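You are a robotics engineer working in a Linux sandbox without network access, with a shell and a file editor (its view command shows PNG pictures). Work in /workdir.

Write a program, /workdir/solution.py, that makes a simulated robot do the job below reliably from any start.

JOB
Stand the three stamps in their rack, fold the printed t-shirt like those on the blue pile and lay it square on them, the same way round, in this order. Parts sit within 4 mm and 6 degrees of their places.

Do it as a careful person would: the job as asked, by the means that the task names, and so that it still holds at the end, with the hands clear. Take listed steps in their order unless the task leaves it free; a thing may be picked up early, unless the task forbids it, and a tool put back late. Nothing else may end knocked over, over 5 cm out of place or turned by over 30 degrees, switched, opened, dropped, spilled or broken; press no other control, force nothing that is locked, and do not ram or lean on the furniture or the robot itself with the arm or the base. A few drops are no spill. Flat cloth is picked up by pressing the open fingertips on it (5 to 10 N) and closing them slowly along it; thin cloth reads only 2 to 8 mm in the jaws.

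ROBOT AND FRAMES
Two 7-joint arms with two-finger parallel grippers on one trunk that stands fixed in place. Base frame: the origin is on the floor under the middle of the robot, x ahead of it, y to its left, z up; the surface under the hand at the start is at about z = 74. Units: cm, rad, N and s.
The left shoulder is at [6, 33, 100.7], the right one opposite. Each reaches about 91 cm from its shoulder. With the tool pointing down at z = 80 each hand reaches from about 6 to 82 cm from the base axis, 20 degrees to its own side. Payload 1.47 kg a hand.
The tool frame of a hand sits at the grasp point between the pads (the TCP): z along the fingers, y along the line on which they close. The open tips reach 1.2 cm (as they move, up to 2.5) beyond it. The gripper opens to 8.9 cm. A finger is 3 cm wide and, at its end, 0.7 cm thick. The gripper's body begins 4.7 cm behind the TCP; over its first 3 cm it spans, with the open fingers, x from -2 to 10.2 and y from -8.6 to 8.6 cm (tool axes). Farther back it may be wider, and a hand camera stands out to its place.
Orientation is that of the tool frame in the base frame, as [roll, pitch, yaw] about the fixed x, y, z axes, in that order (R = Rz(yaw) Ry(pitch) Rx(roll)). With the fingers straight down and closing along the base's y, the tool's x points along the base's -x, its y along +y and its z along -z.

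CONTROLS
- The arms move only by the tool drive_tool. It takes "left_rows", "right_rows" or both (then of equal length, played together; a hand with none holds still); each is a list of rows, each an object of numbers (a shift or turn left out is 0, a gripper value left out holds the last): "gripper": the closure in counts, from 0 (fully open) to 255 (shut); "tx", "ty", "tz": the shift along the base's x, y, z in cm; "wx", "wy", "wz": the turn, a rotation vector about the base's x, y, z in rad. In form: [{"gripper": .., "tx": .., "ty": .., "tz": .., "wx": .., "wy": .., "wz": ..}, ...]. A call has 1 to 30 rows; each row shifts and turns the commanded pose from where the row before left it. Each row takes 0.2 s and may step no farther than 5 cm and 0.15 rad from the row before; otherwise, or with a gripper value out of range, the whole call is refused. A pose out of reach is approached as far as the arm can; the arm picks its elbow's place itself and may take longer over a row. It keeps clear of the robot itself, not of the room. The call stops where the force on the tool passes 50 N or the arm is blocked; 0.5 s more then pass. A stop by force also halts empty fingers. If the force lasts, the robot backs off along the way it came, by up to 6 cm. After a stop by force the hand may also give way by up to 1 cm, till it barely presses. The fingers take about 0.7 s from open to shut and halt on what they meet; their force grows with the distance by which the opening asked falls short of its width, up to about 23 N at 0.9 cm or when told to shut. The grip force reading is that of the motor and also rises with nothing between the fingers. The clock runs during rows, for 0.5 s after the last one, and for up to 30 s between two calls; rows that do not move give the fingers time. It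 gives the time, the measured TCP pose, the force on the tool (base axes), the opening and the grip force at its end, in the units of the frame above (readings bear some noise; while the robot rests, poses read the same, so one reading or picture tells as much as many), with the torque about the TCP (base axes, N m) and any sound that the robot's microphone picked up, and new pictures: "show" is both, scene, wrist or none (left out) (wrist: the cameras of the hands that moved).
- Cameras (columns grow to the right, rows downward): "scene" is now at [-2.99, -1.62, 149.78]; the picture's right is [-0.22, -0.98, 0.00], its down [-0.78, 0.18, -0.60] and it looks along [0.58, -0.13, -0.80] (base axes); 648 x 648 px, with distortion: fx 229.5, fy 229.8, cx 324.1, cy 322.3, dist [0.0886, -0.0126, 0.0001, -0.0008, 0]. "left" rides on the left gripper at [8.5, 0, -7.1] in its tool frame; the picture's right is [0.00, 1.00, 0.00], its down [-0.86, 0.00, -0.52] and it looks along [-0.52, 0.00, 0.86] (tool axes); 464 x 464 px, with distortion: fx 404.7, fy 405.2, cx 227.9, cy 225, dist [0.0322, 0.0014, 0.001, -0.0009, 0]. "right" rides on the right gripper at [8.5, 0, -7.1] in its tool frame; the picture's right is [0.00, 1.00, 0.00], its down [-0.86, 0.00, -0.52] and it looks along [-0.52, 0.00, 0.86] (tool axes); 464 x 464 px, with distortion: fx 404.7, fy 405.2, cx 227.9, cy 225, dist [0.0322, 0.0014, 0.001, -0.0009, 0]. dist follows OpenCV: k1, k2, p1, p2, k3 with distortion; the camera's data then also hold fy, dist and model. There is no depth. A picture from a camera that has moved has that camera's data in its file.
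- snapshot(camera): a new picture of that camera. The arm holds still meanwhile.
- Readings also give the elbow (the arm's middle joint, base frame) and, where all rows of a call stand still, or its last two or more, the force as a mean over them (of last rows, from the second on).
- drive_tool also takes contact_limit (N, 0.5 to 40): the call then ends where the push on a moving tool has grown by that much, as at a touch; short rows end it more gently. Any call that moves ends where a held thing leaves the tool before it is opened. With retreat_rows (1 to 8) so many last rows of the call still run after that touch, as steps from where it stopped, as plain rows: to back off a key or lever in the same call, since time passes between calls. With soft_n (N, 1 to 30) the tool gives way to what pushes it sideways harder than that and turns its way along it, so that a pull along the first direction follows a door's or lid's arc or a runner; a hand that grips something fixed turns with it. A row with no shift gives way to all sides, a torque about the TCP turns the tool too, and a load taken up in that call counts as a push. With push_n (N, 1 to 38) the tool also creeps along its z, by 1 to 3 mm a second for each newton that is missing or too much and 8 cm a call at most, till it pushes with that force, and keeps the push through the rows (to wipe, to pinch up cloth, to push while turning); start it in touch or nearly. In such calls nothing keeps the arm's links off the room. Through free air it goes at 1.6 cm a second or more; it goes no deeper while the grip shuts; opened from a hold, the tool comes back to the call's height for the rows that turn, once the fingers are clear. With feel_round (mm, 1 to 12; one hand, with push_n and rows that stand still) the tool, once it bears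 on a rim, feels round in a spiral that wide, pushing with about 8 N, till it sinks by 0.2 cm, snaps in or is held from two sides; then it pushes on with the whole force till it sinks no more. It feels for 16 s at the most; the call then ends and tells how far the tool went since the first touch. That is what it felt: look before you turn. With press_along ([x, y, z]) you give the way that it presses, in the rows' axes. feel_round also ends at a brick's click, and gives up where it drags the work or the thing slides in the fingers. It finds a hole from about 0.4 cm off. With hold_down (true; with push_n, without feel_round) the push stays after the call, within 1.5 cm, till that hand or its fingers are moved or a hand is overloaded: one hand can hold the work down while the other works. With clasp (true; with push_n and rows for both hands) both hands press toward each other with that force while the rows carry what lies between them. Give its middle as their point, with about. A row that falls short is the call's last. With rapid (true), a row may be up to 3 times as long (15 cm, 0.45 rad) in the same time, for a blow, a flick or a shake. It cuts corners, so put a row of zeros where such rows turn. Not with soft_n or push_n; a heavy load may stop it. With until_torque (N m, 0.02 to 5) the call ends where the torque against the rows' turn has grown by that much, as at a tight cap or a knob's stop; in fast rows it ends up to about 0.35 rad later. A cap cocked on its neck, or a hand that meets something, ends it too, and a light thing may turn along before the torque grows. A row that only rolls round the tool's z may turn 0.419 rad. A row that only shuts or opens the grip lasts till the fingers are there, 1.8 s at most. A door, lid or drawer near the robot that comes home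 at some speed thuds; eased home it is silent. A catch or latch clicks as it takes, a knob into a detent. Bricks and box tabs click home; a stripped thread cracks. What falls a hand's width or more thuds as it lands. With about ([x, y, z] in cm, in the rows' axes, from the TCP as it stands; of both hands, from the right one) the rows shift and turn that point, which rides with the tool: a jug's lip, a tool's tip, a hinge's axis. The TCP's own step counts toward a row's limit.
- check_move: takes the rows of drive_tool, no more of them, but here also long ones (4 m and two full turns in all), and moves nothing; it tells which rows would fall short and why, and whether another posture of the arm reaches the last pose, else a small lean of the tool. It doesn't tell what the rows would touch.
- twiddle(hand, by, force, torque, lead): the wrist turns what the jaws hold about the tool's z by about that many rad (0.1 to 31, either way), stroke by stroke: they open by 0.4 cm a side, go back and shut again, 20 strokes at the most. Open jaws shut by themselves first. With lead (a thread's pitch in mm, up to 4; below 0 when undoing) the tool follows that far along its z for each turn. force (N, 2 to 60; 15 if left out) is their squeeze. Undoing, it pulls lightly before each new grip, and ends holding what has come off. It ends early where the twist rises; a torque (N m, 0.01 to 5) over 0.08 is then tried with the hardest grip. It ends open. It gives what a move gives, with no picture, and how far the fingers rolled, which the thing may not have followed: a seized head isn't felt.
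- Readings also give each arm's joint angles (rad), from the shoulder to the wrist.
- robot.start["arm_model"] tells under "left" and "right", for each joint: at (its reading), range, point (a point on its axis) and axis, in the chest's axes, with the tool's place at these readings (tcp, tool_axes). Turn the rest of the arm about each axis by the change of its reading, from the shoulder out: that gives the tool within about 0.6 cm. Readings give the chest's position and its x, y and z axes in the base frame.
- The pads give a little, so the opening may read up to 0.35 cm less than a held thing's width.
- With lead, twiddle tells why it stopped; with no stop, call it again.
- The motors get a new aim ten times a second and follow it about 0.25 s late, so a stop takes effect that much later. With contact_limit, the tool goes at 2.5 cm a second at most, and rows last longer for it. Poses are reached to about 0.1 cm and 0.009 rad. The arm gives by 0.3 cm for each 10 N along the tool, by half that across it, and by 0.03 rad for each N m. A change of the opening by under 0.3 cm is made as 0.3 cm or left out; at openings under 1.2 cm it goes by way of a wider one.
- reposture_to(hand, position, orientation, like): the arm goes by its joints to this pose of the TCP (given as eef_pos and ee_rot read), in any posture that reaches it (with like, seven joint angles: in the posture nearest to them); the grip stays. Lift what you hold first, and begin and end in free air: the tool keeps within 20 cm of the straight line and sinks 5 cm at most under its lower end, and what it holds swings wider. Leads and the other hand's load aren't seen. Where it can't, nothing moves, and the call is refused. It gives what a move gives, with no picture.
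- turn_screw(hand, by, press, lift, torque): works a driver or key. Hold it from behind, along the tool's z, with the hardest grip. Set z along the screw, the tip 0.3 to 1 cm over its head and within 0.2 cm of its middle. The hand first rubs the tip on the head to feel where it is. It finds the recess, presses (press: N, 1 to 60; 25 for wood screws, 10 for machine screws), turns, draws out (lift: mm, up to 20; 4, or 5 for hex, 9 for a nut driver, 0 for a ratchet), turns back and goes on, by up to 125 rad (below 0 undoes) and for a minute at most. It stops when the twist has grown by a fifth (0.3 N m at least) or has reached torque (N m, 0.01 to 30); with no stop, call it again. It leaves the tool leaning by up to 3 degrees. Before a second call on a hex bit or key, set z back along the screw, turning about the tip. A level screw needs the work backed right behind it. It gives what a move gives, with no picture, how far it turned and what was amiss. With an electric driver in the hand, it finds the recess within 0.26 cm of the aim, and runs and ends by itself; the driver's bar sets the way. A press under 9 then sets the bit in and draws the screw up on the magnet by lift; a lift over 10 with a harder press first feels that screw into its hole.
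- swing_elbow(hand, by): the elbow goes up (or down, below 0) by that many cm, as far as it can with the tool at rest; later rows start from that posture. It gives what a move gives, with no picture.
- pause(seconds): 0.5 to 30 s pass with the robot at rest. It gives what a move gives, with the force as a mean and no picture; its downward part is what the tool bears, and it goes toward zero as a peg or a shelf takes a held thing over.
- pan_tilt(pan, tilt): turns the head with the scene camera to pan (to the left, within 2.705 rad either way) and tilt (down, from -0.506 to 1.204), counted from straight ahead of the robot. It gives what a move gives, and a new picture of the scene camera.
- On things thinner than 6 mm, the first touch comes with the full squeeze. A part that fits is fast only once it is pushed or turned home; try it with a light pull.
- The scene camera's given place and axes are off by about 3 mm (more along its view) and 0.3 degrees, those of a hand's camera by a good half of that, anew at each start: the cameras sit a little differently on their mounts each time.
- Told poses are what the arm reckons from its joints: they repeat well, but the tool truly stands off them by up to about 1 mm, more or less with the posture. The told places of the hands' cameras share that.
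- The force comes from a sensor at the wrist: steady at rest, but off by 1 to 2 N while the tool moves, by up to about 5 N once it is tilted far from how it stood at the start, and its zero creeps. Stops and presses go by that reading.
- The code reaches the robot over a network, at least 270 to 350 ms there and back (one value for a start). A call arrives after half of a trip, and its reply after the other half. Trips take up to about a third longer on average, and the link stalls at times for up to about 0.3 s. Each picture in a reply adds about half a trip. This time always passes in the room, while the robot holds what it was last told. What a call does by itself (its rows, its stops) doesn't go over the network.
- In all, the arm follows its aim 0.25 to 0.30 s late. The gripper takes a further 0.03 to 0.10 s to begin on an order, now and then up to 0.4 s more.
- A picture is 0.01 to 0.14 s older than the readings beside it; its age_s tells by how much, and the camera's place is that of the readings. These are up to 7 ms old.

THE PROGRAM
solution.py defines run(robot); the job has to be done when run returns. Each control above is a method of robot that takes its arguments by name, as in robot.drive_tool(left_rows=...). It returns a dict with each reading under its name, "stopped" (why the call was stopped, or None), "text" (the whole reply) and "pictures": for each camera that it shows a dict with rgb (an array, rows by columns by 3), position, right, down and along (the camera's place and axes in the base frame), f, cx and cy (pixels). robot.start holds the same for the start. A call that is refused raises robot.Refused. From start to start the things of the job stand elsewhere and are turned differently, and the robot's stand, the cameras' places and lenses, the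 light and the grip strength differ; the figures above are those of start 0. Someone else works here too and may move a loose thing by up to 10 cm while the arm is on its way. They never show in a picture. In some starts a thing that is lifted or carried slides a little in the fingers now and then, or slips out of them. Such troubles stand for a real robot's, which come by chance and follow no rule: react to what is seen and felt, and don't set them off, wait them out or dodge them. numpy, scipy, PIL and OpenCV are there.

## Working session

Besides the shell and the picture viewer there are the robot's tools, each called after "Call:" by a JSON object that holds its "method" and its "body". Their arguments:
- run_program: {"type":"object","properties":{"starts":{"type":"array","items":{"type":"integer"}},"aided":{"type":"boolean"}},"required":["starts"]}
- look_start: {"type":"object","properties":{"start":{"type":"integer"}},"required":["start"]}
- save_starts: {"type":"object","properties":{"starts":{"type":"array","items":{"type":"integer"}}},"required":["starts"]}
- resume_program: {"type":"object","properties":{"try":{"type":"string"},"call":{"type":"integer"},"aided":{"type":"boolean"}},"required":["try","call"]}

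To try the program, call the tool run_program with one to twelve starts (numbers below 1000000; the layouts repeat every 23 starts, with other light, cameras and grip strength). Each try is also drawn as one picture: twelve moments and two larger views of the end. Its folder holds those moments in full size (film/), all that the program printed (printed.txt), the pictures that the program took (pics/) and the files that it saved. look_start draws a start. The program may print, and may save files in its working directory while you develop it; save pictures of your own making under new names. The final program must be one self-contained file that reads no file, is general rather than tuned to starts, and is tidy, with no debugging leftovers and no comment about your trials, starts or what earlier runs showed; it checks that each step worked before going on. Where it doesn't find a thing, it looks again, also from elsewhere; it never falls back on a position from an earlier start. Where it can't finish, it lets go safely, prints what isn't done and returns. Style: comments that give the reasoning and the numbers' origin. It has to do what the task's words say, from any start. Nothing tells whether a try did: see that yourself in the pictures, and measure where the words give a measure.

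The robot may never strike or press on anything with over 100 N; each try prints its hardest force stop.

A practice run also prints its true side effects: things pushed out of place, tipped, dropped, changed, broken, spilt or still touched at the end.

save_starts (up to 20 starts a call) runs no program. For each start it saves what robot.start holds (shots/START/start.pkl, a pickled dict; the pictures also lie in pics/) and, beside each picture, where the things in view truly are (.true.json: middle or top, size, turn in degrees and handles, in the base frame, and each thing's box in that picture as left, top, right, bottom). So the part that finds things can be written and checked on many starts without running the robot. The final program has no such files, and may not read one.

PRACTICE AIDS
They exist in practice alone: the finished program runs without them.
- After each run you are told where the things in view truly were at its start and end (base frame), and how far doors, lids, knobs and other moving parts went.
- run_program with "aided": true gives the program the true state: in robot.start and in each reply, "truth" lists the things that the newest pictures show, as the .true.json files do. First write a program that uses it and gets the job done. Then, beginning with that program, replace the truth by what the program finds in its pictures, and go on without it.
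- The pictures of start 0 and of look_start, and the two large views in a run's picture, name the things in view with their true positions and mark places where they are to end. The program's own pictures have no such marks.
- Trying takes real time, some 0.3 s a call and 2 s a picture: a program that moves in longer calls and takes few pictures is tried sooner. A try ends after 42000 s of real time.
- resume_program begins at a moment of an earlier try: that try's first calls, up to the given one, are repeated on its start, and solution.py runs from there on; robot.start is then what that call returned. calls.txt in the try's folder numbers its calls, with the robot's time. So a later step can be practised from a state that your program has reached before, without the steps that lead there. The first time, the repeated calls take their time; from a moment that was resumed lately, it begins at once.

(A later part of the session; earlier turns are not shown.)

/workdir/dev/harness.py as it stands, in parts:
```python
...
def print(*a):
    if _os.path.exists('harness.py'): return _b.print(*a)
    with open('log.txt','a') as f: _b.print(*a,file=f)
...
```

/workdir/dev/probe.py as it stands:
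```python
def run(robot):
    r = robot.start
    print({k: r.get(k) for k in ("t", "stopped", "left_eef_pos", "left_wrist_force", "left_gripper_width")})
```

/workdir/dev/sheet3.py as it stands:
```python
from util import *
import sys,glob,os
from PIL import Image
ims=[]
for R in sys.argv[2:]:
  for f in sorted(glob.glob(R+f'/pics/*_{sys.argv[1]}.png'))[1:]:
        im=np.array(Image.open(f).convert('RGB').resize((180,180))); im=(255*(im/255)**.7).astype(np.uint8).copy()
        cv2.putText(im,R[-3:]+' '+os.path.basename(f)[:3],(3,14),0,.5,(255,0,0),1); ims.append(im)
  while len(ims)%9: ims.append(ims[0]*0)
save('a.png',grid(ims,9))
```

View /workdir/dev/final041.png

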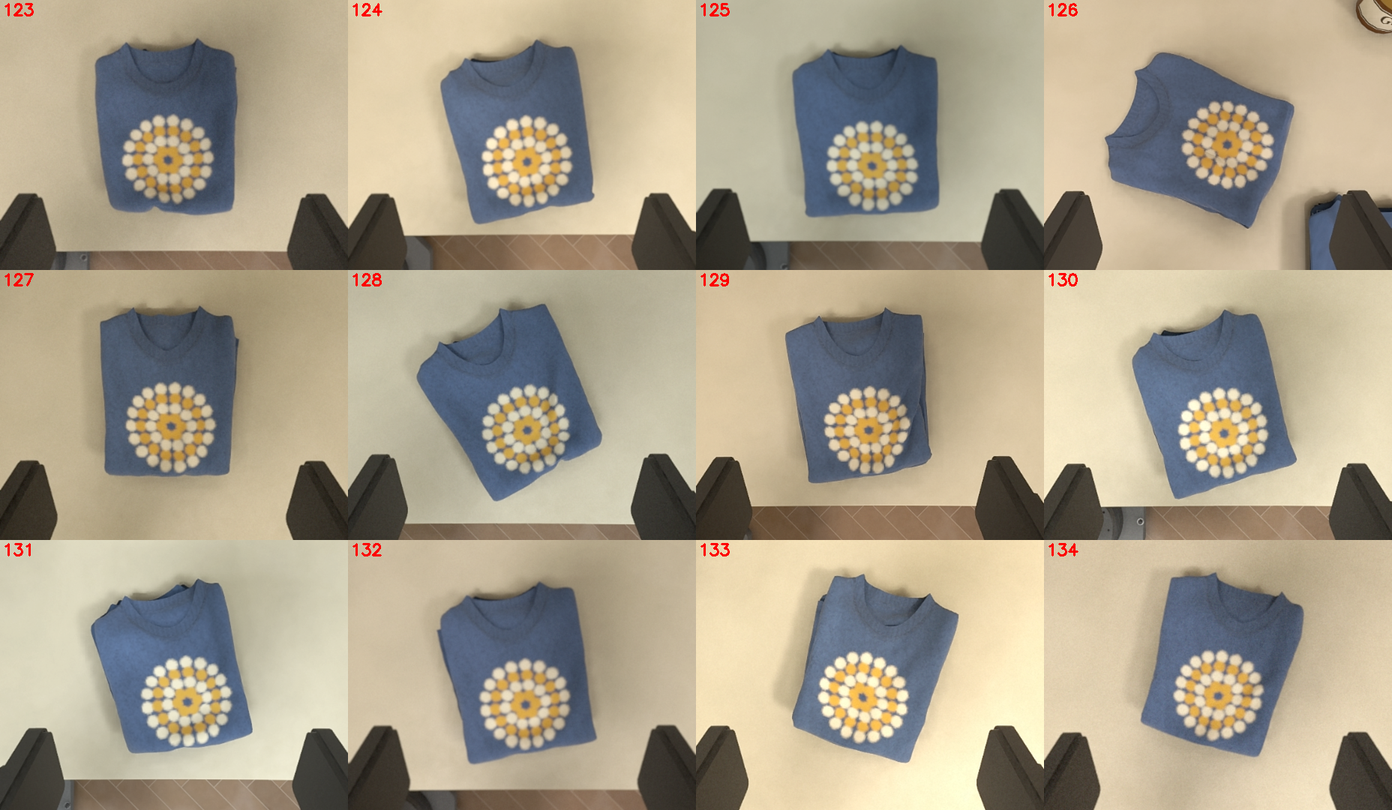

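```bash
cd /workdir; cp dev/probe.py solution.py; wc -l runs/041_start125/calls.txt; sed -n 60,200p runs/041_start125/calls.txt | awk '{printf "%s:%s:%s  ", $1, $2, substr($4,1,5)} END {print ""}'
```

```text
188 runs/041_start125/calls.txt
60:145.7:snaps  61:148.0:repos  62:148.3:snaps  63:150.6:repos  64:152.2:drive  65:156.3:drive  66:158.7:drive  67:163.7:drive  68:170.8:drive  69:173.5:drive  70:175.1:drive  71:178.4:repos  72:178.7:snaps  73:181.4:repos  74:181.7:snaps  75:184.3:repos  76:184.6:snaps  77:187.0:repos  78:187.3:snaps  79:190.6:repos  80:192.1:drive  81:195.6:repos  82:197.3:drive  83:199.3:drive  84:204.0:drive  85:205.7:drive  86:208.1:repos  87:209.7:drive  88:213.7:repos  89:214.0:snaps  90:218.3:repos  91:219.9:drive  92:222.2:repos  93:223.7:drive  94:225.7:drive  95:234.5:drive  96:241.3:drive  97:243.1:drive  98:244.6:drive  99:247.1:repos  100:249.0:drive  101:253.0:repos  102:253.3:snaps  103:257.5:repos  104:259.2:drive  105:261.4:repos  106:262.9:drive  107:264.9:drive  108:273.7:drive  109:279.9:drive  110:281.9:drive  111:284.1:drive  112:286.2:repos  113:288.9:drive  114:292.8:repos  115:293.1:snaps  116:297.6:repos  117:299.0:drive  118:301.1:repos  119:303.0:drive  120:305.0:drive  121:309.4:drive  122:311.4:drive  123:314.6:repos  124:316.1:drive  125:319.6:repos  126:319.9:snaps  127:325.5:repos  128:327.1:drive  129:331.9:repos  130:333.6:drive  131:335.6:drive  132:343.6:drive  133:348.1:drive  134:351.1:drive  135:355.8:repos  136:357.4:drive  137:362.4:repos  138:362.7:snaps  139:368.0:repos  140:369.6:drive  141:374.4:repos  142:375.9:drive  143:378.0:drive  144:386.9:drive  145:393.2:drive  146:395.7:drive  147:400.7:repos  148:402.6:drive  149:406.1:repos  150:406.4:snaps  151:409.8:repos  152:410.1:snaps  153:414.0:repos  154:415.8:drive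  155:422.9:drive  156:425.9:drive  157:427.8:drive  158:429.4:repos  159:429.7:snaps  160:432.3:repos  161:433.9:drive  162:435.8:drive  163:440.4:drive  164:447.2:drive  165:449.9:drive  166:452.5:drive  167:454.1:drive  168:455.4:drive  169:457.4:repos  170:457.7:snaps  171:459.6:repos  172:461.0:drive  173:463.1:drive  174:467.8:drive  175:469.4:drive  176:470.8:repos  177:472.2:drive  178:474.1:drive  179:478.8:drive  180:480.5:drive  181:481.9:repos  182:483.4:drive  183:485.2:drive  184:490.0:drive  185:491.6:drive  186:493.4:repos  187:493.8:snaps  188:496.5:repos  
```

Call:
{"method": "resume_program", "body": {"try": "041_start125", "call": 28, "aided": true}}

```text
start 125: the program ran to its end; ended at 66 s after 0 calls; force stops 0; side effects: none; picture: runs/047_start125/film.png
truly, at the start (base frame, cm): stamp rack middle [59.4, 32.5, 75.0], turned 93.0 degrees; carved stamp middle [55.1, 8.2, 76.3], turned -180.0 degrees; carved stamp middle [63.7, 22.2, 76.3], turned -40.0 degrees; carved stamp middle [44.8, 16.0, 76.3], turned -17.0 degrees; printed t-shirt middle [60.1, -15.0, 74.2], its own corners (two of the hem, then the upper outer ends) [[37.0, 1.7, 74.2], [37.0, -31.6, 74.2], [71.6, -40.2, 74.3], [71.6, 10.2, 74.3]], the middle of its top edge [80.4, -15.0, 74.2], 100% lying open
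truly, at the end (base frame, cm): stamp rack middle [59.4, 32.7, 75.0], turned 94.0 degrees; carved stamp middle [55.1, 8.2, 76.3], turned -180.0 degrees; carved stamp middle [58.8, 25.7, 75.9], turned -49.0 degrees; carved stamp middle [44.8, 16.0, 76.3], turned -17.0 degrees; printed t-shirt middle [60.1, -15.0, 74.2], its own corners (two of the hem, then the upper outer ends) [[37.0, 1.7, 74.2], [37.0, -31.6, 74.2], [71.6, -40.2, 74.3], [71.6, 10.2, 74.3]], the middle of its top edge [80.4, -15.0, 74.2], 100% lying open; lid middle [100.5, 12.0, 84.4], turned -90.0 degrees; lid middle [102.5, 22.0, 84.4], turned -90.0 degrees; alum jar middle [100.5, 12.0, 79.4], turned -90.0 degrees; madder jar middle [102.5, 22.0, 79.4], turned -90.0 degrees; folded blue t-shirt middle [50.3, -52.8, 77.1], turned -85.0 degrees; folded blue t-shirt middle [51.6, -53.3, 75.0], turned -88.0 degrees
{'t': 66.0, 'stopped': None, 'left_eef_pos': [65.23, 24.12, 89.72], 'left_wrist_force': [0.0, 0.1, 0.0], 'left_gripper_width': 8.88}
```

```bash
cd /workdir; cp dev/solution_v041.py solution.py; ls runs/041_start125/pics | grep png | tr '\n' ' '; ls runs/041_start125/film; cat dev/e10.py; cat runs/044_start125/log.txt | cut -c1-250 | head -40
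```

```text
000_left.png 000_right.png 000_scene.png 003_scene.png 004_scene.png 006_left.png 009_scene.png 011_left.png 014_left.png 015_left.png 017_left.png 018_left.png 024_left.png 031_scene.png 032_left.png 039_left.png 041_scene.png 043_left.png 046_left.png 047_left.png 049_left.png 050_left.png 052_left.png 058_left.png 060_scene.png 062_left.png 064_left.png 066_left.png 067_left.png 069_left.png 070_left.png 076_left.png 078_scene.png 080_left.png 082_left.png 083_left.png 085_left.png 086_left.png 087_left.png 092_left.png 095_scene.png 097_right.png 099_right.png 105_scene.png 112_right.png 117_scene.png 126_right.png 132_scene.png 141_right.png 147_scene.png 153_right.png 159_scene.png 167_right.png 173_scene.png 181_right.png 183_right.png 185_scene.png 190_right.png 193_scene.png 201_right.png 205_scene.png 210_scene.png 215_scene.png 219_right.png 00_0s.png
01_25s.png
02_51s.png
03_85s.png
04_110s.png
05_156s.png
06_192s.png
07_265s.png
08_326s.png
09_416s.png
10_463s.png
11_497s.png

class Spy:
    def __init__(self,robot):
        self._r=robot; self.start=robot.start; self.Refused=robot.Refused; self.n=0; self.log=open('log.txt','w')
    def __getattr__(self,name):
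        def call(**kw):
            self.n+=1
            try: r=getattr(self._r,name)(**kw)
            except self.Refused as e:
                print(self.n,name,'REFUSED',str(e)[:300],file=self.log,flush=True); raise
            import sys
            f=sys._getframe(1); names=[]
            while f and len(names)<5: names.append(f.f_code.co_name); f=f.f_back
            print(self.n,name,'<'.join(names),r.get('t'),[r.get(h+k) for h in('left','right') for k in('_eef_pos','_wrist_force','_gripper_width')],'STOP '+str(r.get('stopped')) if r.get('stopped') else '',file=self.log,flush=True)
            return r
        return call
_run=run
def run(robot):
    _run(Spy(robot))
1 reposture_to swing<travel<park<survey_table<run 2.6 [[36.02, 35.96, 115.95], [0.2, 0.0, -0.2], 8.88, [45.04, -10.79, 104.08], [0.0, 0.1, -0.1], 8.88] 
2 reposture_to swing<travel<park<survey_table<run 5.5 [[36.0, 35.97, 115.96], [-0.1, 0.0, 0.2], 8.88, [36.09, -47.95, 116.0], [0.1, 0.0, 0.0], 8.88] 
3 pan_tilt survey_table<run<run<<module><_run_code 6.8 [[36.0, 35.97, 115.96], [0.1, 0.1, 0.0], 8.88, [36.08, -47.95, 116.0], [0.0, 0.1, -0.1], 8.88] 
4 snapshot picture<overviews<rack_guesses<inspect_rack<run None [None, None, None, None, None, None] 
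5 reposture_to swing<travel<look_down<look_at<inspect_rack 9.8 [[58.25, 36.09, 93.45], [-0.1, 0.3, -0.2], 8.88, [36.09, -47.94, 116.0], [0.0, 0.2, 0.1], 8.88] 
6 snapshot picture<look_down<look_at<inspect_rack<run None [None, None, None, None, None, None] 
7 reposture_to swing<travel<park<overviews<find_stamp 12.9 [[36.0, 36.02, 116.03], [0.0, -0.4, -0.2], 8.88, [36.08, -47.94, 115.99], [0.0, 0.0, -0.1], 8.88] 
8 snapshot picture<overviews<find_stamp<run<run None [None, None, None, None, None, None] 
9 reposture_to swing<travel<look_down<look_at<find_stamp 15.6 [[61.13, 25.33, 92.45], [-0.1, -0.1, -0.2], 8.88, [36.08, -47.96, 116.0], [0.0, 0.1, 0.1], 8.88] 
10 snapshot picture<look_down<look_at<find_stamp<run None [None, None, None, None, None, None] 
11 reposture_to swing<travel<pick<transfer<run 20.1 [[63.86, 22.21, 89.51], [-0.2, 0.3, -0.1], 8.88, [36.08, -47.95, 116.0], [-0.1, 0.0, 0.0], 8.88] 
12 drive_tool follow<move<pick<transfer<run 21.8 [[63.8, 22.27, 86.06], [0.1, 0.2, 0.0], 3.84, [36.08, -47.96, 116.0], [0.0, 0.0, 0.1], 8.88] 
13 drive_tool follow<move<pick<transfer<run 25.9 [[63.65, 22.28, 78.51], [0.0, 0.1, 0.2], 3.84, [36.08, -47.96, 116.0], [0.0, -0.1, 0.0], 8.88] 
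14 drive_tool follow<move<pick<transfer<run 27.9 [[63.65, 22.28, 78.54], [0.1, 0.0, 0.3], 2.0, [36.08, -47.96, 115.99], [0.0, 0.0, 0.0], 8.88] 
15 drive_tool follow<move<carry_to<insert<transfer 31.7 [[65.68, 32.86, 86.08], [-0.1, 0.0, -0.4], 2.0, [36.08, -47.95, 116.0], [-0.1, 0.1, 0.0], 8.88] 
16 snapshot picture<set_down<transfer<run<run None [None, None, None, None, None, None] 
17 drive_tool follow<move<carry_to<set_down<transfer 35.2 [[63.82, 22.26, 86.09], [0.1, 0.1, -0.4], 2.0, [36.07, -47.97, 116.0], [0.0, -0.1, 0.0], 8.88] 
18 drive_tool follow<move<set_down<transfer<run 40.2 [[63.83, 22.29, 79.15], [0.2, 0.1, 0.1], 2.0, [36.08, -47.96, 116.0], [-0.1, 0.1, -0.1], 8.88] STOP stopped in row 20 (left hand): the force on the tool changed by as much as was asked; the command
19 drive_tool follow<move<let_go<transfer<run 42.8 [[63.8, 22.24, 91.19], [-0.2, 0.3, 0.3], 3.4, [36.08, -47.95, 116.0], [0.0, 0.0, 0.0], 8.88] 
20 drive_tool follow<set_fingers<open_wide<inspect_rack<run 44.4 [[63.8, 22.25, 91.16], [0.1, 0.0, 0.0], 8.84, [36.08, -47.96, 116.0], [-0.1, 0.1, 0.0], 8.88] 
21 reposture_to swing<travel<look_down<look_at<inspect_rack 48.8 [[59.3, 36.13, 93.53], [0.1, 0.1, -0.2], 8.84, [36.08, -47.95, 116.0], [0.0, 0.0, -0.1], 8.88] 
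22 snapshot picture<look_down<look_at<inspect_rack<run None [None, None, None, None, None, None] 
23 reposture_to swing<travel<park<overviews<find_stamp 52.0 [[35.99, 36.01, 116.02], [0.0, 0.3, -0.3], 8.84, [36.08, -47.94, 115.99], [0.0, 0.1, 0.1], 8.88] 
24 snapshot picture<overviews<find_stamp<run<run None [None, None, None, None, None, None] 
25 reposture_to swing<travel<look_down<look_at<find_stamp 54.6 [[61.21, 25.31, 92.49], [-0.2, 0.1, -0.4], 8.84, [36.08, -47.96, 116.0], [0.0, -0.1, -0.1], 8.88] 
26 snapshot picture<look_down<look_at<find_stamp<run None [None, None, None, None, None, None] 
27 reposture_to swing<travel<pick<transfer<run 59.2 [[63.94, 22.22, 89.47], [0.0, 0.0, 0.1], 8.84, [36.07, -47.96, 116.0], [0.0, 0.2, -0.1], 8.88] 
28 drive_tool follow<move<pick<transfer<run 60.8 [[63.97, 22.39, 86.11], [0.1, 0.0, 0.0], 3.76, [36.08, -47.96, 116.0], [0.0, 0.1, 0.0], 8.88] 
29 drive_tool follow<move<pick<transfer<run 64.9 [[63.74, 22.23, 78.51], [0.1, 0.1, 0.1], 3.76, [36.08, -47.96, 116.0], [0.1, 0.1, -0.1], 8.88] 
30 drive_tool follow<move<pick<transfer<run 66.9 [[63.73, 22.24, 78.5], [0.1, 0.2, 0.1], 2.0, [36.08, -47.96, 116.0], [0.0, 0.2, -0.1], 8.88] 
31 drive_tool follow<move<carry_to<insert<transfer 70.7 [[65.66, 32.81, 86.21], [0.1, 0.0, -0.4], 2.0, [36.08, -47.95, 116.0], [0.0, 0.2, -0.2], 8.88] 
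32 drive_tool follow<move<insert<transfer<run 77.7 [[65.39, 32.87, 79.51], [-0.1, 0.1, -0.1], 2.0, [36.08, -47.96, 116.0], [-0.1, 0.3, 0.1], 8.88] STOP stopped in row 24 (left hand): the force on the tool changed by as much as was asked; the commande
33 drive_tool follow<move<let_go<transfer<run 80.3 [[65.28, 32.87, 91.5], [0.1, 0.2, -0.5], 3.4, [36.09, -47.95, 115.99], [-0.2, 0.3, -0.1], 8.88] 
34 drive_tool follow<set_fingers<open_wide<inspect_rack<run 82.2 [[65.32, 32.88, 91.54], [0.3, 0.2, -0.2], 8.84, [36.08, -47.96, 116.0], [-0.3, 0.3, -0.1], 8.88] 
35 reposture_to swing<travel<look_down<look_at<inspect_rack 85.5 [[59.26, 36.06, 93.61], [0.2, 0.0, -0.2], 8.84, [36.08, -47.96, 116.0], [-0.2, 0.3, 0.0], 8.88] 
36 snapshot picture<look_down<look_at<inspect_rack<run None [None, None, None, None, None, None] 
37 reposture_to swing<travel<park<overviews<find_stamp 88.5 [[35.99, 35.97, 116.03], [0.3, -0.1, 0.2], 8.84, [36.09, -47.95, 115.99], [-0.2, 0.2, -0.2], 8.88] 
38 snapshot picture<overviews<find_stamp<run<run None [None, None, None, None, None, None] 
39 reposture_to swing<travel<look_down<look_at<find_stamp 91.0 [[43.31, 19.6, 92.51], [0.1, 0.2, 0.0], 8.84, [36.08, -47.96, 116.0], [-0.2, 0.3, -0.2], 8.88] 
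40 snapshot picture<look_down<look_at<find_stamp<run None [None, None, None, None, None, None] 
```

```bash
cd /workdir/dev; cat p4_fold.py
```

```text
# ----------------------------------------------------------------- finding room to fold

PIVOT = -5.0  # the middle of the shirt's weight, along its x
SIDE_LINE = FOLDED[1] - 0.8  # the side folds, which spread a little as they are handled
HALF_LINE = COLLAR - 2 * FOLDED[0]  # the last fold
TUCK_DRAW = 3.8  # how far tucking the hem draws the whole shirt that way
PINCH = 4.5  # an opening that gathers a ridge as high as the pads
REACH = 69.5  # the level distance from a shoulder at which upright fingers reach the table


class Room(namedtuple("Room", "table rack pile")):
    """Plans where the shirt should lie for a fold. Its `needs` methods tell by how much a
    place falls short; their `at` takes a complex point from the shirt's axes to the base frame."""

    def side_fold_needs(self, at):
        """The left hand takes the hem and the right one the shoulder, with 18 cm between the
        left hand and the right arm. The first fold moves the second one's line by 2 cm."""
        left, right = (flat(SHOULDER[hand]) for hand in HANDS)
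        lacks = [self.table.front + 2 - at(HEM + 1 - 12.5j).real]
        for line in (-12j, 7j):
            hem, shoulder = at(HEM + 3 + line), at(COLLAR - 5.5 + line)
            aside = ((hem - right) / (shoulder - right)).imag * abs(shoulder - right)
            lacks += [abs(hem - left) - REACH, abs(shoulder - right) - REACH + 1, 18 - aside]
        return np.maximum(lacks, 0).sum(axis=0)

    def half_fold_needs(self, at, draw=0.0, overhang=1.0):
        """The hands stand side by side with their cameras outward, which their wrists allow
        up to 62 degrees off the arms' lines. They carry the fold 24.5 cm towards the table's
        edge, and a packet that hangs 7 cm over that slides off."""
        along, line = at(1) - at(0), HALF_LINE - draw
        end = line - 24.5
        lacks = [np.abs(np.angle(along, deg=True)) - 65]
        for hand, side in zip(HANDS, (1, -1)):
            lacks.append(self.table.front - overhang - at(end + FOLDED[1] * 1j * side).real)
            for x in (end, line):
                outward = at(x + 6.5j * side) - flat(SHOULDER[hand])
                lacks += [abs(outward) - REACH + 0.5,
                          0.2 * (side * np.angle(along / outward, deg=True) - 62)]
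        return np.maximum(lacks, 0).sum(axis=0)

    @staticmethod
    def lack(place, needs):
        return needs(lambda point: flat(place) + point * heading(place.yaw))

    def gap_to_others(self, points):
        """The lower shirt of the pile sticks out a little."""
        return np.minimum(gap_to_box(points, self.rack, *RACK[:2]),
                          gap_to_box(points, self.pile, *FOLDED) - 0.5)

    def best_place(self, shirt, spots, needs):
        """The place that meets the needs after the shortest slide on which the cloth touches
        nothing, and the hands that press on its `spots` stay in reach and on the table."""
        start = shirt.place
        moves = np.array(list(product(range(-14, 18), range(-10, 22), range(-60, 61, 5))), float)
        pivot = flat(start) + PIVOT * heading(start.yaw)

        def at(points, share=1.0):
            turned = np.multiply.outer(points - PIVOT, heading(start.yaw + share * moves[:, 2]))
            return pivot + share * flat(moves) + turned

        # The shirt may end a centimetre off, so the needs must be met with that to spare.
        lack = np.mean([needs(lambda point: at(point) + error) for error in (1, 1j, -1, -1j)], 0)
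        cost = 15 * lack + 0.6 * np.abs(flat(moves)) + 0.25 * np.abs(moves[:, 2])
        best = np.argsort(cost)[:4000]
        moves, cost = moves[best], cost[best]
        sparse = np.unique(np.round(flat(shirt.rim) / 2.5), return_index=True)[1]
        corners = cv2.convexHull(shirt.rim[:, :2].astype(np.float32))[:, 0]
        outline = np.r_[flat(shirt.rim[sparse]), flat(corners)]
        worst = 0
        for share in np.linspace(0.2, 1, 7):
            cloth = at(outline, share)
            faults = [2 - self.gap_to_others(cloth).min(axis=0),
                      self.table.front - 6 - cloth.real.min(axis=0)]
            for hand, spot in spots.items():
                # By leaning, a hand can bring its wrist 12 cm nearer to the hem.
                tips, wrists = at(flat(spot), share), at(flat(spot) - np.array([0, 12]), share)
                faults += [abs(wrists - flat(SHOULDER[hand])).min(axis=0) - REACH,
                           self.table.front + 5 - tips.real, 9 - self.gap_to_others(tips)]
            worst = np.maximum(worst, faults)
        best = np.argmin(cost + 30 * worst.sum(axis=0))
        note('move', moves[best], worst[:, best])  #DEV
        origin = at(0)[best]
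        return Place(origin.real, origin.imag, start.z, start.yaw + moves[best, 2])


# ----------------------------------------------------------------------------- folding

def corner_at(point, rot, opening, step=2.2):
    """Like `tips_at`, but for the height of the tips' lower corners, 1.2 cm from their middle."""
    return raised(tips_at(point, rot, opening), 1.2 * abs(rot[2, 0]), step)


def ridge_pose(point, yaw, side, lean=0.0, sideways=0.0, opening=0.0, step=2.2):
    """The pose for a ridge across `yaw`: the fingers shut along it, with the camera on their
    left (`side` 1) or right (-1). `lean` swings the tips towards `yaw`, `sideways` towards
    the camera."""
    tilt = spin(spin([0, 0, yaw]) @ [0, -lean, 0])
    return corner_at(point, tilt @ tool(yaw - 90 * side, -sideways), opening, step)


def first_in_reach(hand, ways, spare=0.0):
    """The first of some poses that the arm reaches, or else the nearest."""
    return min(ways, key=lambda way: max(stretch(hand, way), MAX_STRETCH - spare))


def press_pose(hand, point, yaw, opening, most=50):
    """A hand pressing on `point`, its wrist leaning towards `yaw` as little as its reach needs."""
    return first_in_reach(hand, [corner_at(point, tool(yaw, -lean), opening)
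                                 for lean in range(0, most + 1, 2)], spare=0.5)


class Drag:
    """The right hand's way from the packet's fold to the pile's.

    The packet follows the hand like a trailer. For a sheet that is pulled at one end, the
    point that does not skid lies about three quarters of the way back. This axle is led
    along a smooth curve, so that the packet arrives in line with the pile.
    """

    INSET = 1.3  # of the pinch from the fold, which puts one open finger just ahead of that
    TRAIL = 1.5 * FOLDED[0] - INSET  # from the pinch to the axle

    def __init__(self, packet, length, pile):
        pinches = [place.to_base((self.INSET - length / 2, 0, 0)) for place in (pile, packet)]
        # Coming from the left, the packet's right side rubs on the pile first and turns it a
        # little farther than the curve does, so that ends 2 degrees short.
        backs = heading([pile.yaw + 2, packet.yaw])
        axles = flat(pinches) + self.TRAIL * backs
        self.distance = abs(axles[1] - axles[0])
        self.curve = CubicHermiteSpline([0, self.distance], axles, backs)
        self.floor = packet.z - PILE_TOP
        # One sideways lean has to serve all the way, as changing it would twist the fold.
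        for self.sideways in range(0, 55, 3):
            if max(stretch("right", way) for way in [self.grip()] + self.path()) <= MAX_STRETCH:
                break
        note('lean', 'sideways', self.sideways)  #DEV

    def pose(self, to_go, slack, height, lean, opening=0.0, step=1.5, leeway=24):
        """`slack` is how much nearer to the axle the hand is than with the packet lying flat.
        Reach may change the lean, but from 60 degrees on the hand's body gets near the table."""
        back = np.angle(self.curve(max(to_go, 0), 1), deg=True)
        tips = self.curve(max(to_go, 0)) - (self.TRAIL - slack) * heading(back)
        return first_in_reach("right", [
            ridge_pose((tips.real, tips.imag, PILE_TOP + height), back, -1, lean + more,
                       self.sideways, opening, step)
            for more in sorted(range(-leeway, leeway + 1, 3), key=abs) if lean + more < 60])

    def grip(self):
        """One finger on the packet, the other a little lower just ahead of its fold."""
        return self.pose(self.distance, 0, self.floor, lean=8, opening=5.5, leeway=0)

    def path(self):
        """Held 7.5 cm over the pile, too little of the packet's weight rubs on the top shirt to
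        take it along. Hanging from there uses up 3.7 cm of the packet's length, which the hand
        gives back as it comes down. The fingers lean in line with the hanging cloth, as a kink
        at their tips would spread into creases."""
        lift = [self.pose(self.distance, 0, self.floor + 1.5, lean=8, step=1),
                self.pose(self.distance - 1.5, 1, (self.floor + 7.5) / 2, lean=16)]
        pull = [self.pose(to_go, 3.7, 7.5, lean=50)
                for to_go in np.linspace(self.distance - 5.5, 0, 12)]
        lower = [self.pose(0, 2.1, 4.6, lean=42, step=1), self.pose(0, 1.1, 1.8, lean=35, step=1)]
        return lift + pull + lower

    def release(self):
        """Open just enough for the fold, and draw the fingers off it forward."""
        return [self.pose(0, 1.1, 1.8, lean=35, opening=1.8),
                self.pose(0, 1.1, 1.8, lean=35, opening=3.5),
                self.pose(0, 0, 2.8, lean=35, opening=3.5, step=0.7),
                self.pose(0, -1, 7, lean=35, opening=3.5)]


class ShirtJob:
    """Folds the t-shirt and lays it on the pile.

    It lies print up and has to end so, with its sides and its lower half underneath. So each
    fold is pinched up by both hands and lifted until the part beyond it hangs free. Carried
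    outward and down again, the shirt then settles on that part.
    """

    def __init__(self, arms, table, rack):
        self.arms, self.table, self.rack = arms, table, rack
        self.shirt = self.pile = self.clutter = None

    def run(self):
        """Each round takes the step that the shirt's measured shape calls for, so a step that
        came to nothing is done again."""
        in_sight = False
        for _ in range(11):  # five steps, and as many to spare
            try:
                if not in_sight:
                    self.find_both()
                    in_sight = True
                low, high = self.shirt.box
                if low[1] < -16 or high[1] > 16:  # halfway between a fold and a sleeve's end
                    self.fold_side(-1 if low[1] < -16 else 1)
                elif low[0] < HEM + 4:
                    self.tuck_hem()
                elif not self.shirt.is_packet:
                    self.fold_in_half()
                else:
                    self.lay_on_pile()
                    break
            except Mishap as mishap:
                print(f"Looking again, as {mishap}.")
                self.arms.set_fingers(HANDS, 4.0)
                self.arms.rise(HANDS, 16)
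                in_sight = False
        else:
            raise Trouble("the t-shirt could not be folded")
        self.smooth_out()
        self.square_up()
        self.check_result()

    # Looking

    def overviews(self):
        """Pictures to search in: first the head's, then the right hand's from several places."""
        for hand in HANDS:
            self.arms.park(hand)
        picture = self.arms.picture("scene")
        self.clutter = find_clutter(picture)
        yield picture
        for left in (25, 50, 75):
            point = np.array([self.table.front + 28, self.table.right + left, TABLE])
            yield self.arms.look_down("right", point, 56, -90)

    def find_both(self):
        found = []
        for picture in self.overviews():
            for shirt in find_shirts(Plan(picture, (62, -30, CLOTH), 75, 2)):
                if all(abs(flat(shirt.place) - flat(other.place)) > 15 for other in found):
                    found.append(shirt)
            if len(found) >= 2:
                break
        else:
            raise Mishap("the t-shirt or the pile was not found")
        if self.shirt is None:
            found.sort(key=lambda shirt: shirt.area)
        else:
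            found.sort(key=lambda shirt: abs(flat(shirt.centre) - flat(self.pile)))
            found[-1].point_collar(self.shirt.place.yaw)
        self.measure_pile(found[0].place)
        self.shirt = self.measure(found[-1].place, found[-1].is_packet)

    def measure_pile(self, place):
        self.pile = self.measure(place._replace(z=PILE_TOP), folded=True).centre
        note('pile', self.pile)  #DEV

    def look_at(self, place, folded):
        """A plan of the shirt at about `place`, from as near as all of it stays in view."""
        self.arms.park("left")
        self.arms.open_wide("right")
        ahead, distance, yaw = (2, 42, 180) if folded else (-1.5, 56, -90)
        aim = place.to_base((ahead, 0, 0))
        return Plan(self.arms.look_down("right", aim, distance, yaw), aim, 42, 6)

    def measure(self, place, folded=False):
        """A shirt that lies well off the expected place is cut off in the picture, so it is
        looked at again."""
        for _ in range(3):
            shirts = find_shirts(self.look_at(place, folded))
            if not shirts:
                break
            shirt = min(shirts, key=lambda shirt: abs(flat(shirt.place) - flat(place)))
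            error, place = abs(flat(shirt.place) - flat(place)), shirt.point_collar(place.yaw).place
            note('shirt', shirt.place, shirt.area, shirt.box, error, [shirt.span(1, x) for x in ((-25, -15, -6, 4, 12) if shirt.box[0][0] < -26 else (-2, 4, 10))])  #DEV
            show_truth(self.arms)  #DEV
            if error < 6:
                return shirt
        raise Mishap("a shirt is not where it should be")

    def check_unmoved(self):
        """Someone may have moved shirt or pile since they were measured. The arms hide some of
        the blue from the head, but only such a move brings blue to where there was none."""
        plan = Plan(self.arms.picture("scene"), (62, -30, CLOTH), 70, 2)
        known = plan.silhouette(self.pile, [box_corners(*FOLDED, TABLE - PILE_TOP, 0)])
        known |= plan.silhouette(self.shirt.place, [self.shirt.rim])
        strange = plan.cloth() & plan.grown(known, 12) & ~plan.grown(known, 1.5)
        note('strange', strange.sum() / plan.scale ** 2)  #DEV
        if strange.sum() > 35 * plan.scale ** 2:  # as from a shirt's edge moved by 2.5 cm
            raise Mishap("something was moved")

    # Handling cloth

    def come_down_on(self, ways):
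        """Bring the tips to just over the cloth. The left hand comes in from its own side, to
        keep clear of the right one."""
        arms = self.arms
        for hand, aside in (("right", 0), ("left", 7)):
            if hand in ways:
                above = ways[hand]._replace(pos=ways[hand].pos + (0, aside, 12))
                arms.travel(hand, drawn_in(hand, above))
        arms.follow({hand: [raised(way, 3.5), raised(way, 0.25 + 1.2 * abs(way.rot[2, 0]), 1.2)]
< truncated lines 296-335 >
...16)

    def make_room(self, needs, spots, opening):
        """Slide the shirt, pressed at `spots`, until it lies as the next folds need it."""
        room = Room(self.table, self.rack, self.pile)
        needs = partial(needs, room)
        pressed = {hand: (*spot, 0) for hand, spot in zip(HANDS, spots)}
        for _ in range(3):
            start = self.shirt.place
            if room.lack(start, needs) < 0.6:
                return
            goal = room.best_place(self.shirt, pressed, needs)
            note('goal', goal, room.lack(start, needs), room.lack(goal, needs))  #DEV
            if room.lack(goal, needs) > room.lack(start, needs) - 0.5:
                return
            pivots = np.linspace(start.at(PIVOT, 0, start.z), goal.at(PIVOT, 0, goal.z), 7)
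            places = [Place(*pivot).at(-PIVOT, 0, start.z) for pivot in pivots]
            self.slide({hand: [press_pose(hand, place.to_base(spot), place.yaw + 180, opening)
                               for place in places] for hand, spot in pressed.items()})
            self.shirt = self.measure(goal)

    # The folds

    def fold_side(self, side):
        """Fold the right (-1) or the left side (1) under, with its sleeve."""
        first = side < 0
        if first:
            self.make_room(Room.side_fold_needs, ((-19, 12), (3, -12)), opening=6)
        place = self.shirt.place
        line = side * SIDE_LINE
        hem, shoulder = self.shirt.span(0, line)
        ends = {"left": hem + 2.8, "right": shoulder - 2.8}  # the whole fingertips on the cloth
        # Side and sleeve are 16.5 cm wide, which sets the height, and they go up nearly over
        # the other fold's line, where the shirt stays on the table. The first fold is lifted
        # 3 cm higher and laid as much farther out, which draws its sleeve straight. The second
        # one would open the first that way.
        inward, top, end = (-15, 19, 3) if first else (-15, 16, 0.5)

        def tips(hand, out, up):
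            return place.at(ends[hand], line + side * out, CLOTH + up).pos

        def leaned(hand):
            """The hand leans along the fold, as little as its reach needs."""
            for lean in sorted(range(-24, 25, 6), key=abs):
                rot = tool(place.yaw + 180, lean)
                if all(stretch(hand, tips_at(tips(hand, *corner), rot)) < MAX_STRETCH
                       for corner in ((0, 0), (inward, top), (end + 1.5, 0))):
                    return rot
            raise Mishap("a side fold is out of reach")

        rots = {hand: leaned(hand) for hand in HANDS}

        def ways(out, up, step=2.4, opening=0.0):
            return {hand: tips_at(tips(hand, out, up), rots[hand], opening, step) for hand in HANDS}

        lift = [ways(-0.5, 2, 1), ways(-3, 7), ways(-8, top - 3), ways(inward + 1, top),
                ways(inward, top)]
        lay = [ways(inward + 2, top - 1), ways(end - 10, 10), ways(end - 6.5, 4.3),
               ways(end - 3, 2.3, 1.5), ways(end, 1.2, 1.2)]
        release = [ways(end, 1.2, 1, 2.2), ways(end + 1.5, 2, 1, 2.2), ways(end + 1.5, 5, 2.4, 2.2)]
        self.make_fold(ways(0, 0, opening=PINCH), lift + lay, release)
        self.shirt = self.measure(place.at(0, side * (end + 1), TABLE + 1.0))

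    def fold_across(self, line, corners):
        """Pinch the strip up at `line` along its x, with a hand 2.2 cm in from each side where
        it holds the side's flap too, and carry it through corners (x, height, lean)."""
        edges = self.shirt.span(1, line, 2)
        ridge = self.shirt.place.at(line, np.mean(edges), TABLE + 0.7)
        half = np.ptp(edges) / 2 - 2.2

        def ways(x, up, lean, step=2.2, opening=0.0, apart=0.0):
            # Both hands lean alike, and more than asked where their reach needs it.
            for more in range(0, 45, 3):
                both = {hand: ridge_pose(ridge.to_base((x, side * (half + apart), up)), ridge.yaw,
                                         side, lean + more, 0, opening, step)
                        for hand, side in zip(HANDS, (1, -1))}
                if all(stretch(hand, way) < MAX_STRETCH for hand, way in both.items()):
                    return both
            raise Mishap("a fold across is out of reach")

        end, low, lean = corners[-1]
        path = [ways(0, 2, 0, 1), *(ways(*corner) for corner in corners[:-1]),
                ways(end, low, lean, 1.2)]
        release = [ways(end, low + 0.3, lean, 1, 2.8), ways(end - 1.5, 2.8, lean, 1, 2.8),
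                   ways(end - 3, 6.5, lean, 2.2, 2.8), ways(end - 3, 15, 0, 4.5, 2.8, apart=6)]
        self.make_fold(ways(0, 0, 0, opening=PINCH), path, release)

    def tuck_hem(self):
        """The lower half is too long to hang free without the sleeves rising and falling open.
        So its last 9 cm are turned under first, with the hands leaning to swing them back."""
        print('STRIP')  #DEV
        self.make_room(partial(Room.half_fold_needs, draw=TUCK_DRAW), ((-24, 4), (3, 0)), 8)
        self.fold_across(self.shirt.box[0][0] + 9,
                         [(3.2, 6, 20), (8, 10, 40), (4, 7.5, 40), (0.5, 3.5, 40), (-2, 1.7, 40)])
        self.shirt = self.measure(self.shirt.place.at(-TUCK_DRAW, 0, TABLE + 1.0))
        stereo(self.arms, self.shirt.centre, 44)  #DEV

    def fold_in_half(self):
        """The fold goes in an arch over the tucked hem, and so unrolls the rest after it. The
        arch is as high as the 13 cm of cloth between the two, which keeps that taut."""
        print('HALF')  #DEV
        self.make_room(partial(Room.half_fold_needs, overhang=4), ((-17, 4), (3, 0)), 8)
        low, high = self.shirt.box
        line = high[0] - COLLAR + HALF_LINE
        tuck = low[0] - line
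        end = tuck - 11.5
        self.fold_across(line, [(-2, 7.4, 0), (tuck / 2, 11.7, 0), (tuck + 3, 13.5, 0),
                                (end + 7, 10.5, 10), (end + 3, 4.5, 20), (end, 1.7, 20)])
        self.shirt = self.measure(self.shirt.place.at(end + 1, 0, TABLE + 2.0), folded=True)
        stereo(self.arms, self.shirt.centre)  #DEV

    # Onto the pile

    def lay_on_pile(self):
        """Only the right hand reaches the pile, and hanging from one hand the packet would
        crumple. So it is slid round behind the pile and dragged up from there, fold first:
        that is the one edge at which a pinch holds both of its halves."""
        print('PACKET')  #DEV
        self.measure_pile(self.pile.at(PRINT_OFFSET, 0, PILE_TOP))
        goal = self.behind_pile()
        for _ in range(3):
            packet = self.shirt.centre
            if abs(flat(packet) - flat(goal)) < 3.5 and abs(wrap(packet.yaw - goal.yaw)) < 15:
                break
            self.slide_packet(goal)
        note('beside', self.pile.to_own(self.shirt.centre.pos), self.shirt.place.yaw - self.pile.yaw)  #DEV
        self.drag_onto_pile()

    def behind_pile(self):
        """The packet's place before the drag: pointing at the pile's collar, its fold 4.5 cm
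        clear for a finger, and as little round to the left as reach and clutter allow."""
        collar = FOLDED[0] - 1.5
        for turn in range(20, 90, 5):
            way = heading(turn)
            clear = ((complex(*FOLDED) - collar) / way).real + 4.5
            middle = collar + (clear + FOLDED[0]) * way
            place = self.pile.at(middle.real, middle.imag, TABLE + 1.4, turn)
            # Leaning by over 36 degrees, only the corners of the tips would meet the cloth.
            pinch = ridge_pose(place.to_base((Drag.INSET - FOLDED[0], 0, -0.7)), place.yaw, -1,
                               lean=8, sideways=36)
            press = self.press_on(place, place, most=36)
            if (max(stretch("right", pinch) + 1, stretch("right", press)) < MAX_STRETCH
                    and gap_to_box(self.clutter, place, *FOLDED).min(initial=np.inf) > 3):
                note('turn', turn)  #DEV
                return place
        raise Mishap("there is no room behind the pile")

    @staticmethod
    def press_on(place, goal, most=50):
        """The pose that slides the packet at `place` towards `goal`. The hand presses 2 to 5 cm
        off its middle, on the side that will be nearest at the goal, and leans from there."""
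        inward = goal.to_own(SHOULDER["right"]) * (1, 1, 0)
        spot = inward * np.clip(1 - 76 / np.linalg.norm(inward), 0.03, 0.06)
        return press_pose("right", place.to_base(spot), place.yaw + bearing(inward),
                          FULL_OPENING, most)

    def slide_packet(self, goal):
        """By way of a stop 27 cm to the pile's left, where the packet can turn clear of it."""
        start = self.shirt.centre
        start = start._replace(z=goal.z, yaw=goal.yaw + wrap(start.yaw - goal.yaw))
        back, left, _ = self.pile.to_own(goal.pos)
        left = max(left, min(27, self.pile.to_own(start.pos)[1]))
        stop = self.pile.at(back, left, goal.z, goal.yaw - self.pile.yaw)
        route = np.r_[np.linspace(start, stop, 7), np.linspace(stop, goal, 5)[1:]]
        path = [self.press_on(Place(*place), goal) for place in route]
        note('lean', 'slide', np.degrees(np.arccos(-path[-1].rot[2, 2] * .99999)))  #DEV
        self.slide({"right": path})
        self.shirt = self.measure(goal.at(PRINT_OFFSET, 0, TABLE + 2.0), folded=True)

    def drag_onto_pile(self):
        arms, packet = self.arms, self.shirt.centre._replace(z=TABLE + 1.2)
        for attempt in range(3):
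            drag = Drag(packet, self.shirt.size[0], self.pile)
            self.come_down_on({"right": drag.grip()})
            if attempt == 0:
                self.check_unmoved()
            if V.get('slip') and attempt == 0:  #DEV
                self.pinch(["right"]); w = drag.path()[:V['slip']]; arms.move("right", *w, *[w[-1]._replace(opening=2.5)] * 5, *[w[-1]._replace(opening=0)] * 4); drag.path = lambda: w[-1:]; self.pinch = lambda h: self.__dict__.pop('pinch')  #DEV
            if (self.pinch(["right"]) and arms.move("right", *drag.path())
                    and self.holds_cloth(["right"])):
                arms.move("right", *drag.release())
                return
            packet = self.find_slipped()
        raise Trouble("the folded t-shirt keeps slipping from the fingers")

    def find_slipped(self):
        """A packet that has slipped lies behind the hand and in line with it. It may overlap the
        pile, blue on blue, so only its print tells just where."""
        self.arms.set_fingers(["right"], 3.5)
        pose = self.arms.pose("right")
        tips = Place(*(pose.pos + tip_length(0) * pose.rot[:, 2]), bearing(-pose.rot[:, 1]))
        on_pile = gap_to_box(flat(tips), self.pile, *FOLDED) < 0
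        guess = tips.at(5, 0, (PILE_TOP if on_pile else TABLE) + 2.0)
        plan = self.look_at(guess, folded=True)
        near = np.linalg.norm(plan.points - guess.pos, axis=-1) < PRINT_RADIUS + 3
        middle = find_print(plan, hull_of(plan.cloth()) & near)
        if middle is None:
            raise Mishap("the folded t-shirt slipped from the fingers")
        note('slipped', guess, middle); show_truth(self.arms)  #DEV
        return Place(*middle, guess.yaw).at(-PRINT_OFFSET, 0, guess.z - 0.8)

    def smooth_out(self):
        """Pulling at one point raises a ridge on each side of it, which the fingers press down
        and ease outward. The right one, whose side rubbed on the pile, may be so high that it
        would topple into a pleat. It then narrows the print, whose dots span 12.5 cm when flat,
        and is first drawn out by its corner. It runs about 22 degrees off the shirt's length."""
        self.measure_on_pile()
        ridge = self.shirt.place._replace(z=PILE_TOP + 3, yaw=self.pile.yaw - 22)
        if np.ptp(ridge.to_own(self.shirt.dots)[:, 1]) < 12.15:
            opening = PRINT_RADIUS + 0.2  # from the print's middle to just beyond the ridge
            self.spread(ridge.at(0.5, -opening / 2, ridge.z), opening, right_only=True)
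        for x in (-7, -1):
            self.spread(self.pile.at(x, 0, ridge.z), 7.5)

    def spread(self, place, opening, right_only=False):
        """Press the fingers on the shirt and open them fully along the place's y. For
        `right_only` the hand goes along, so that the left finger holds the shirt still."""
        arms = self.arms
        self.come_down_on({"right": press_pose("right", place.pos, place.yaw + 180, opening)})
        pos, rot, *_ = arms.pose("right")
        tips = Place(*(pos + tip_length(opening) * rot[:, 2]), place.yaw)
        # The press takes ten rows to build up, and the fingers move by 3 mm at the least.
        widths = np.clip(opening + 0.35 * np.arange(-10, 9), opening, FULL_OPENING)
        path = [tips_at(tips.to_base((0, right_only * (opening - width) / 2, 0)), rot, width)
                for width in widths]
        arms.move("right", *path, push_n=5.5, press_along=[0, 0, -1])
        arms.rise(["right"], 16)

    def measure_on_pile(self):
        """From above, shirt and pile make one outline, which shows whatever overhangs."""
        self.shirt = self.measure(self.pile.at(PRINT_OFFSET, 0, PILE_TOP + 1.5), folded=True)
        stereo(self.arms, self.shirt.centre)  #DEV

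    @property
    def outline(self):
        """The shirt's outline in the pile's axes."""
        return self.pile.to_own(self.shirt.place.to_base(self.shirt.rim))[:, :2]

    def square_up(self):
        """Where a shoulder overhangs by nearly as much as it may, a light press swings the shirt
        back about its fold. Only the upper half follows, so more than about a centimetre would
        bare the lower one."""
        self.measure_on_pile()
        shoulders = self.outline[self.outline[:, 0] > 3, 1]
        off_middle = (shoulders.min() + shoulders.max()) / 2
        note('shoulders', shoulders.min(), shoulders.max())  #DEV
        if np.abs(shoulders).max() > FOLDED[1] + 2 and abs(off_middle) > 0.6:
            hinges = [self.pile.at(-9, 0, PILE_TOP + 1.8, -np.sign(off_middle) * turn)
                      for turn in range(9)]
            self.slide({"right": [press_pose("right", hinge.to_base((13, 0, 0)), hinge.yaw + 180, 6)
                                  for hinge in hinges]}, press=2)
            self.measure_on_pile()

    def check_result(self):
        """The print shows where the shirt's top lies, and that it is the right way round."""
        overhang = (np.abs(self.outline) - FOLDED).max()
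        oversize = (np.ptp(self.outline, axis=0) - 2 * np.array(FOLDED)).max()
        offset = abs(flat(self.pile.to_own(self.shirt.place.pos)) - PRINT_OFFSET)
        report = (f"its edges up to {overhang:.1f} cm and its size {oversize:.1f} cm beyond "
                  f"the pile's, and its print {offset:.1f} cm off theirs")
        if max(overhang, oversize, offset) > 2.5:
            raise Trouble(f"the t-shirt ended with {report}")
        print(f"The t-shirt lies on the pile, with {report}.")
```

```bash
cd /workdir; sed -n 294,338p dev/p4_fold.py; python - <<'E'
def load(p):
    L=[l.split() for l in open(p)]
    t=0;o=[]
    for l in L:
        o.append((int(l[0]),l[3][:5],round(float(l[1])-t,1))); t=float(l[1])
    return o
a=load('runs/041_start125/calls.txt'); b=load('runs/044_start125/calls.txt')
log={int(l.split()[0]):l.split()[2] for l in open('runs/044_start125/log.txt') if l.split()[0].isdigit()}
import difflib
sm=difflib.SequenceMatcher(None,[x[1] for x in a[72:]],[x[1] for x in b[60:]],autojunk=False)
for tag,i1,i2,j1,j2 in sm.get_opcodes():
    if tag=='equal':
        for x,y in zip(a[72+i1:72+i2],b[60+j1:60+j2]):
            if abs(x[2]-y[2])>0.35: print(x,y,log.get(y[0]))
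    else: print(tag,a[72+i1:72+i2],b[60+j1:60+j2])
E
```

```text
                arms.travel(hand, drawn_in(hand, above))
        arms.follow({hand: [raised(way, 3.5), raised(way, 0.25 + 1.2 * abs(way.rot[2, 0]), 1.2)]
                     for hand, way in ways.items()}, show="scene")

    def holds_cloth(self, hands):
        """Empty jaws read 0, two layers of cloth 3 mm."""
        return min(self.arms.opening(hand) for hand in hands) > 0.15

    def pinch(self, hands):
        """Press the open tips on the cloth and shut them slowly along it."""
        arms = self.arms
        opening = max(arms.opening(hand) for hand in hands)
        widths = [opening, opening, *np.linspace(opening, 1.3, int(opening / 0.7)), 0, 0]
        arms.follow({hand: [arms.pose(hand)._replace(opening=width) for width in widths]
                     for hand in hands}, push_n=7, press_along=[0, 0, -1])
        return self.holds_cloth(hands)

    def make_fold(self, grip, path, release):
        """Each corner of the paths gives both hands' waypoints."""
        def follow(corners):
            return self.arms.follow({hand: [corner[hand] for corner in corners] for hand in HANDS})

        self.come_down_on(grip)
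        self.check_unmoved()
        if not self.pinch(HANDS):
            raise Mishap("a pinch caught no cloth")
        if not (follow(path) and self.holds_cloth(HANDS)):
            # Laid back where it was, the cloth falls open rather than in a heap.
            follow(path[:1])
            raise Mishap("the cloth slipped from the fingers")
        follow(release)
        self.arms.rise(HANDS, 16)

    def slide(self, paths, press=4):
        """The pads grip cloth better than the table does, so a light press takes it along."""
        self.come_down_on({hand: path[0] for hand, path in paths.items()})
        self.check_unmoved()
        # The first rows stand still while the press builds up.
        self.arms.follow({hand: [raised(way, self.arms.pose(hand).pos[2] - path[0].pos[2], 1.9)
                                 for way in [path[0]] * 4 + path] for hand, path in paths.items()},
                         push_n=press, press_along=[0, 0, -1])
        self.arms.rise(HANDS, 16)

    def make_room(self, needs, spots, opening):
        """Slide the shirt, pressed at `spots`, until it lies as the next folds need it."""
insert [] [(61, 'drive', 2.7), (62, 'drive', 1.6), (63, 'repos', 3.4), (64, 'snaps', 0.2)]
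(75, 'repos', 2.6) (67, 'repos', 3.4) swing<travel<look_down<look_at<measure
(77, 'repos', 2.4) (69, 'repos', 3.2) swing<travel<look_down<look_at<measure
(79, 'repos', 3.3) (71, 'repos', 4.1) swing<travel<come_down_on<slide<make_room
(111, 'drive', 2.2) (103, 'drive', 1.5) follow<rise<make_fold<fold_side<run
(113, 'drive', 2.7) (105, 'drive', 1.8) follow<set_fingers<open_wide<look_at<measure
(121, 'drive', 4.4) (113, 'drive', 4.9) follow<slide<make_room<tuck_hem<run
(122, 'drive', 2.0) (114, 'drive', 2.6) follow<rise<slide<make_room<tuck_hem
(124, 'drive', 1.5) (116, 'drive', 2.2) follow<set_fingers<open_wide<look_at<measure
(132, 'drive', 8.0) (124, 'drive', 8.9) follow<pinch<make_fold<fold_across<tuck_hem
(144, 'drive', 8.9) (136, 'drive', 8.0) follow<pinch<make_fold<fold_across<fold_in_half
(163, 'drive', 4.6) (155, 'drive', 9.2) follow<pinch<drag_onto_pile<lay_on_pile<run
(186, 'repos', 1.8) (178, 'repos', 2.4) swing<travel<look_down<look_at<measure
```

```bash
cd /workdir/dev; python sheet3.py left ../runs/041_start125; python -c "
from PIL import Image; print(Image.open('a.png').size)"
```

```text
(1620, 720)
```

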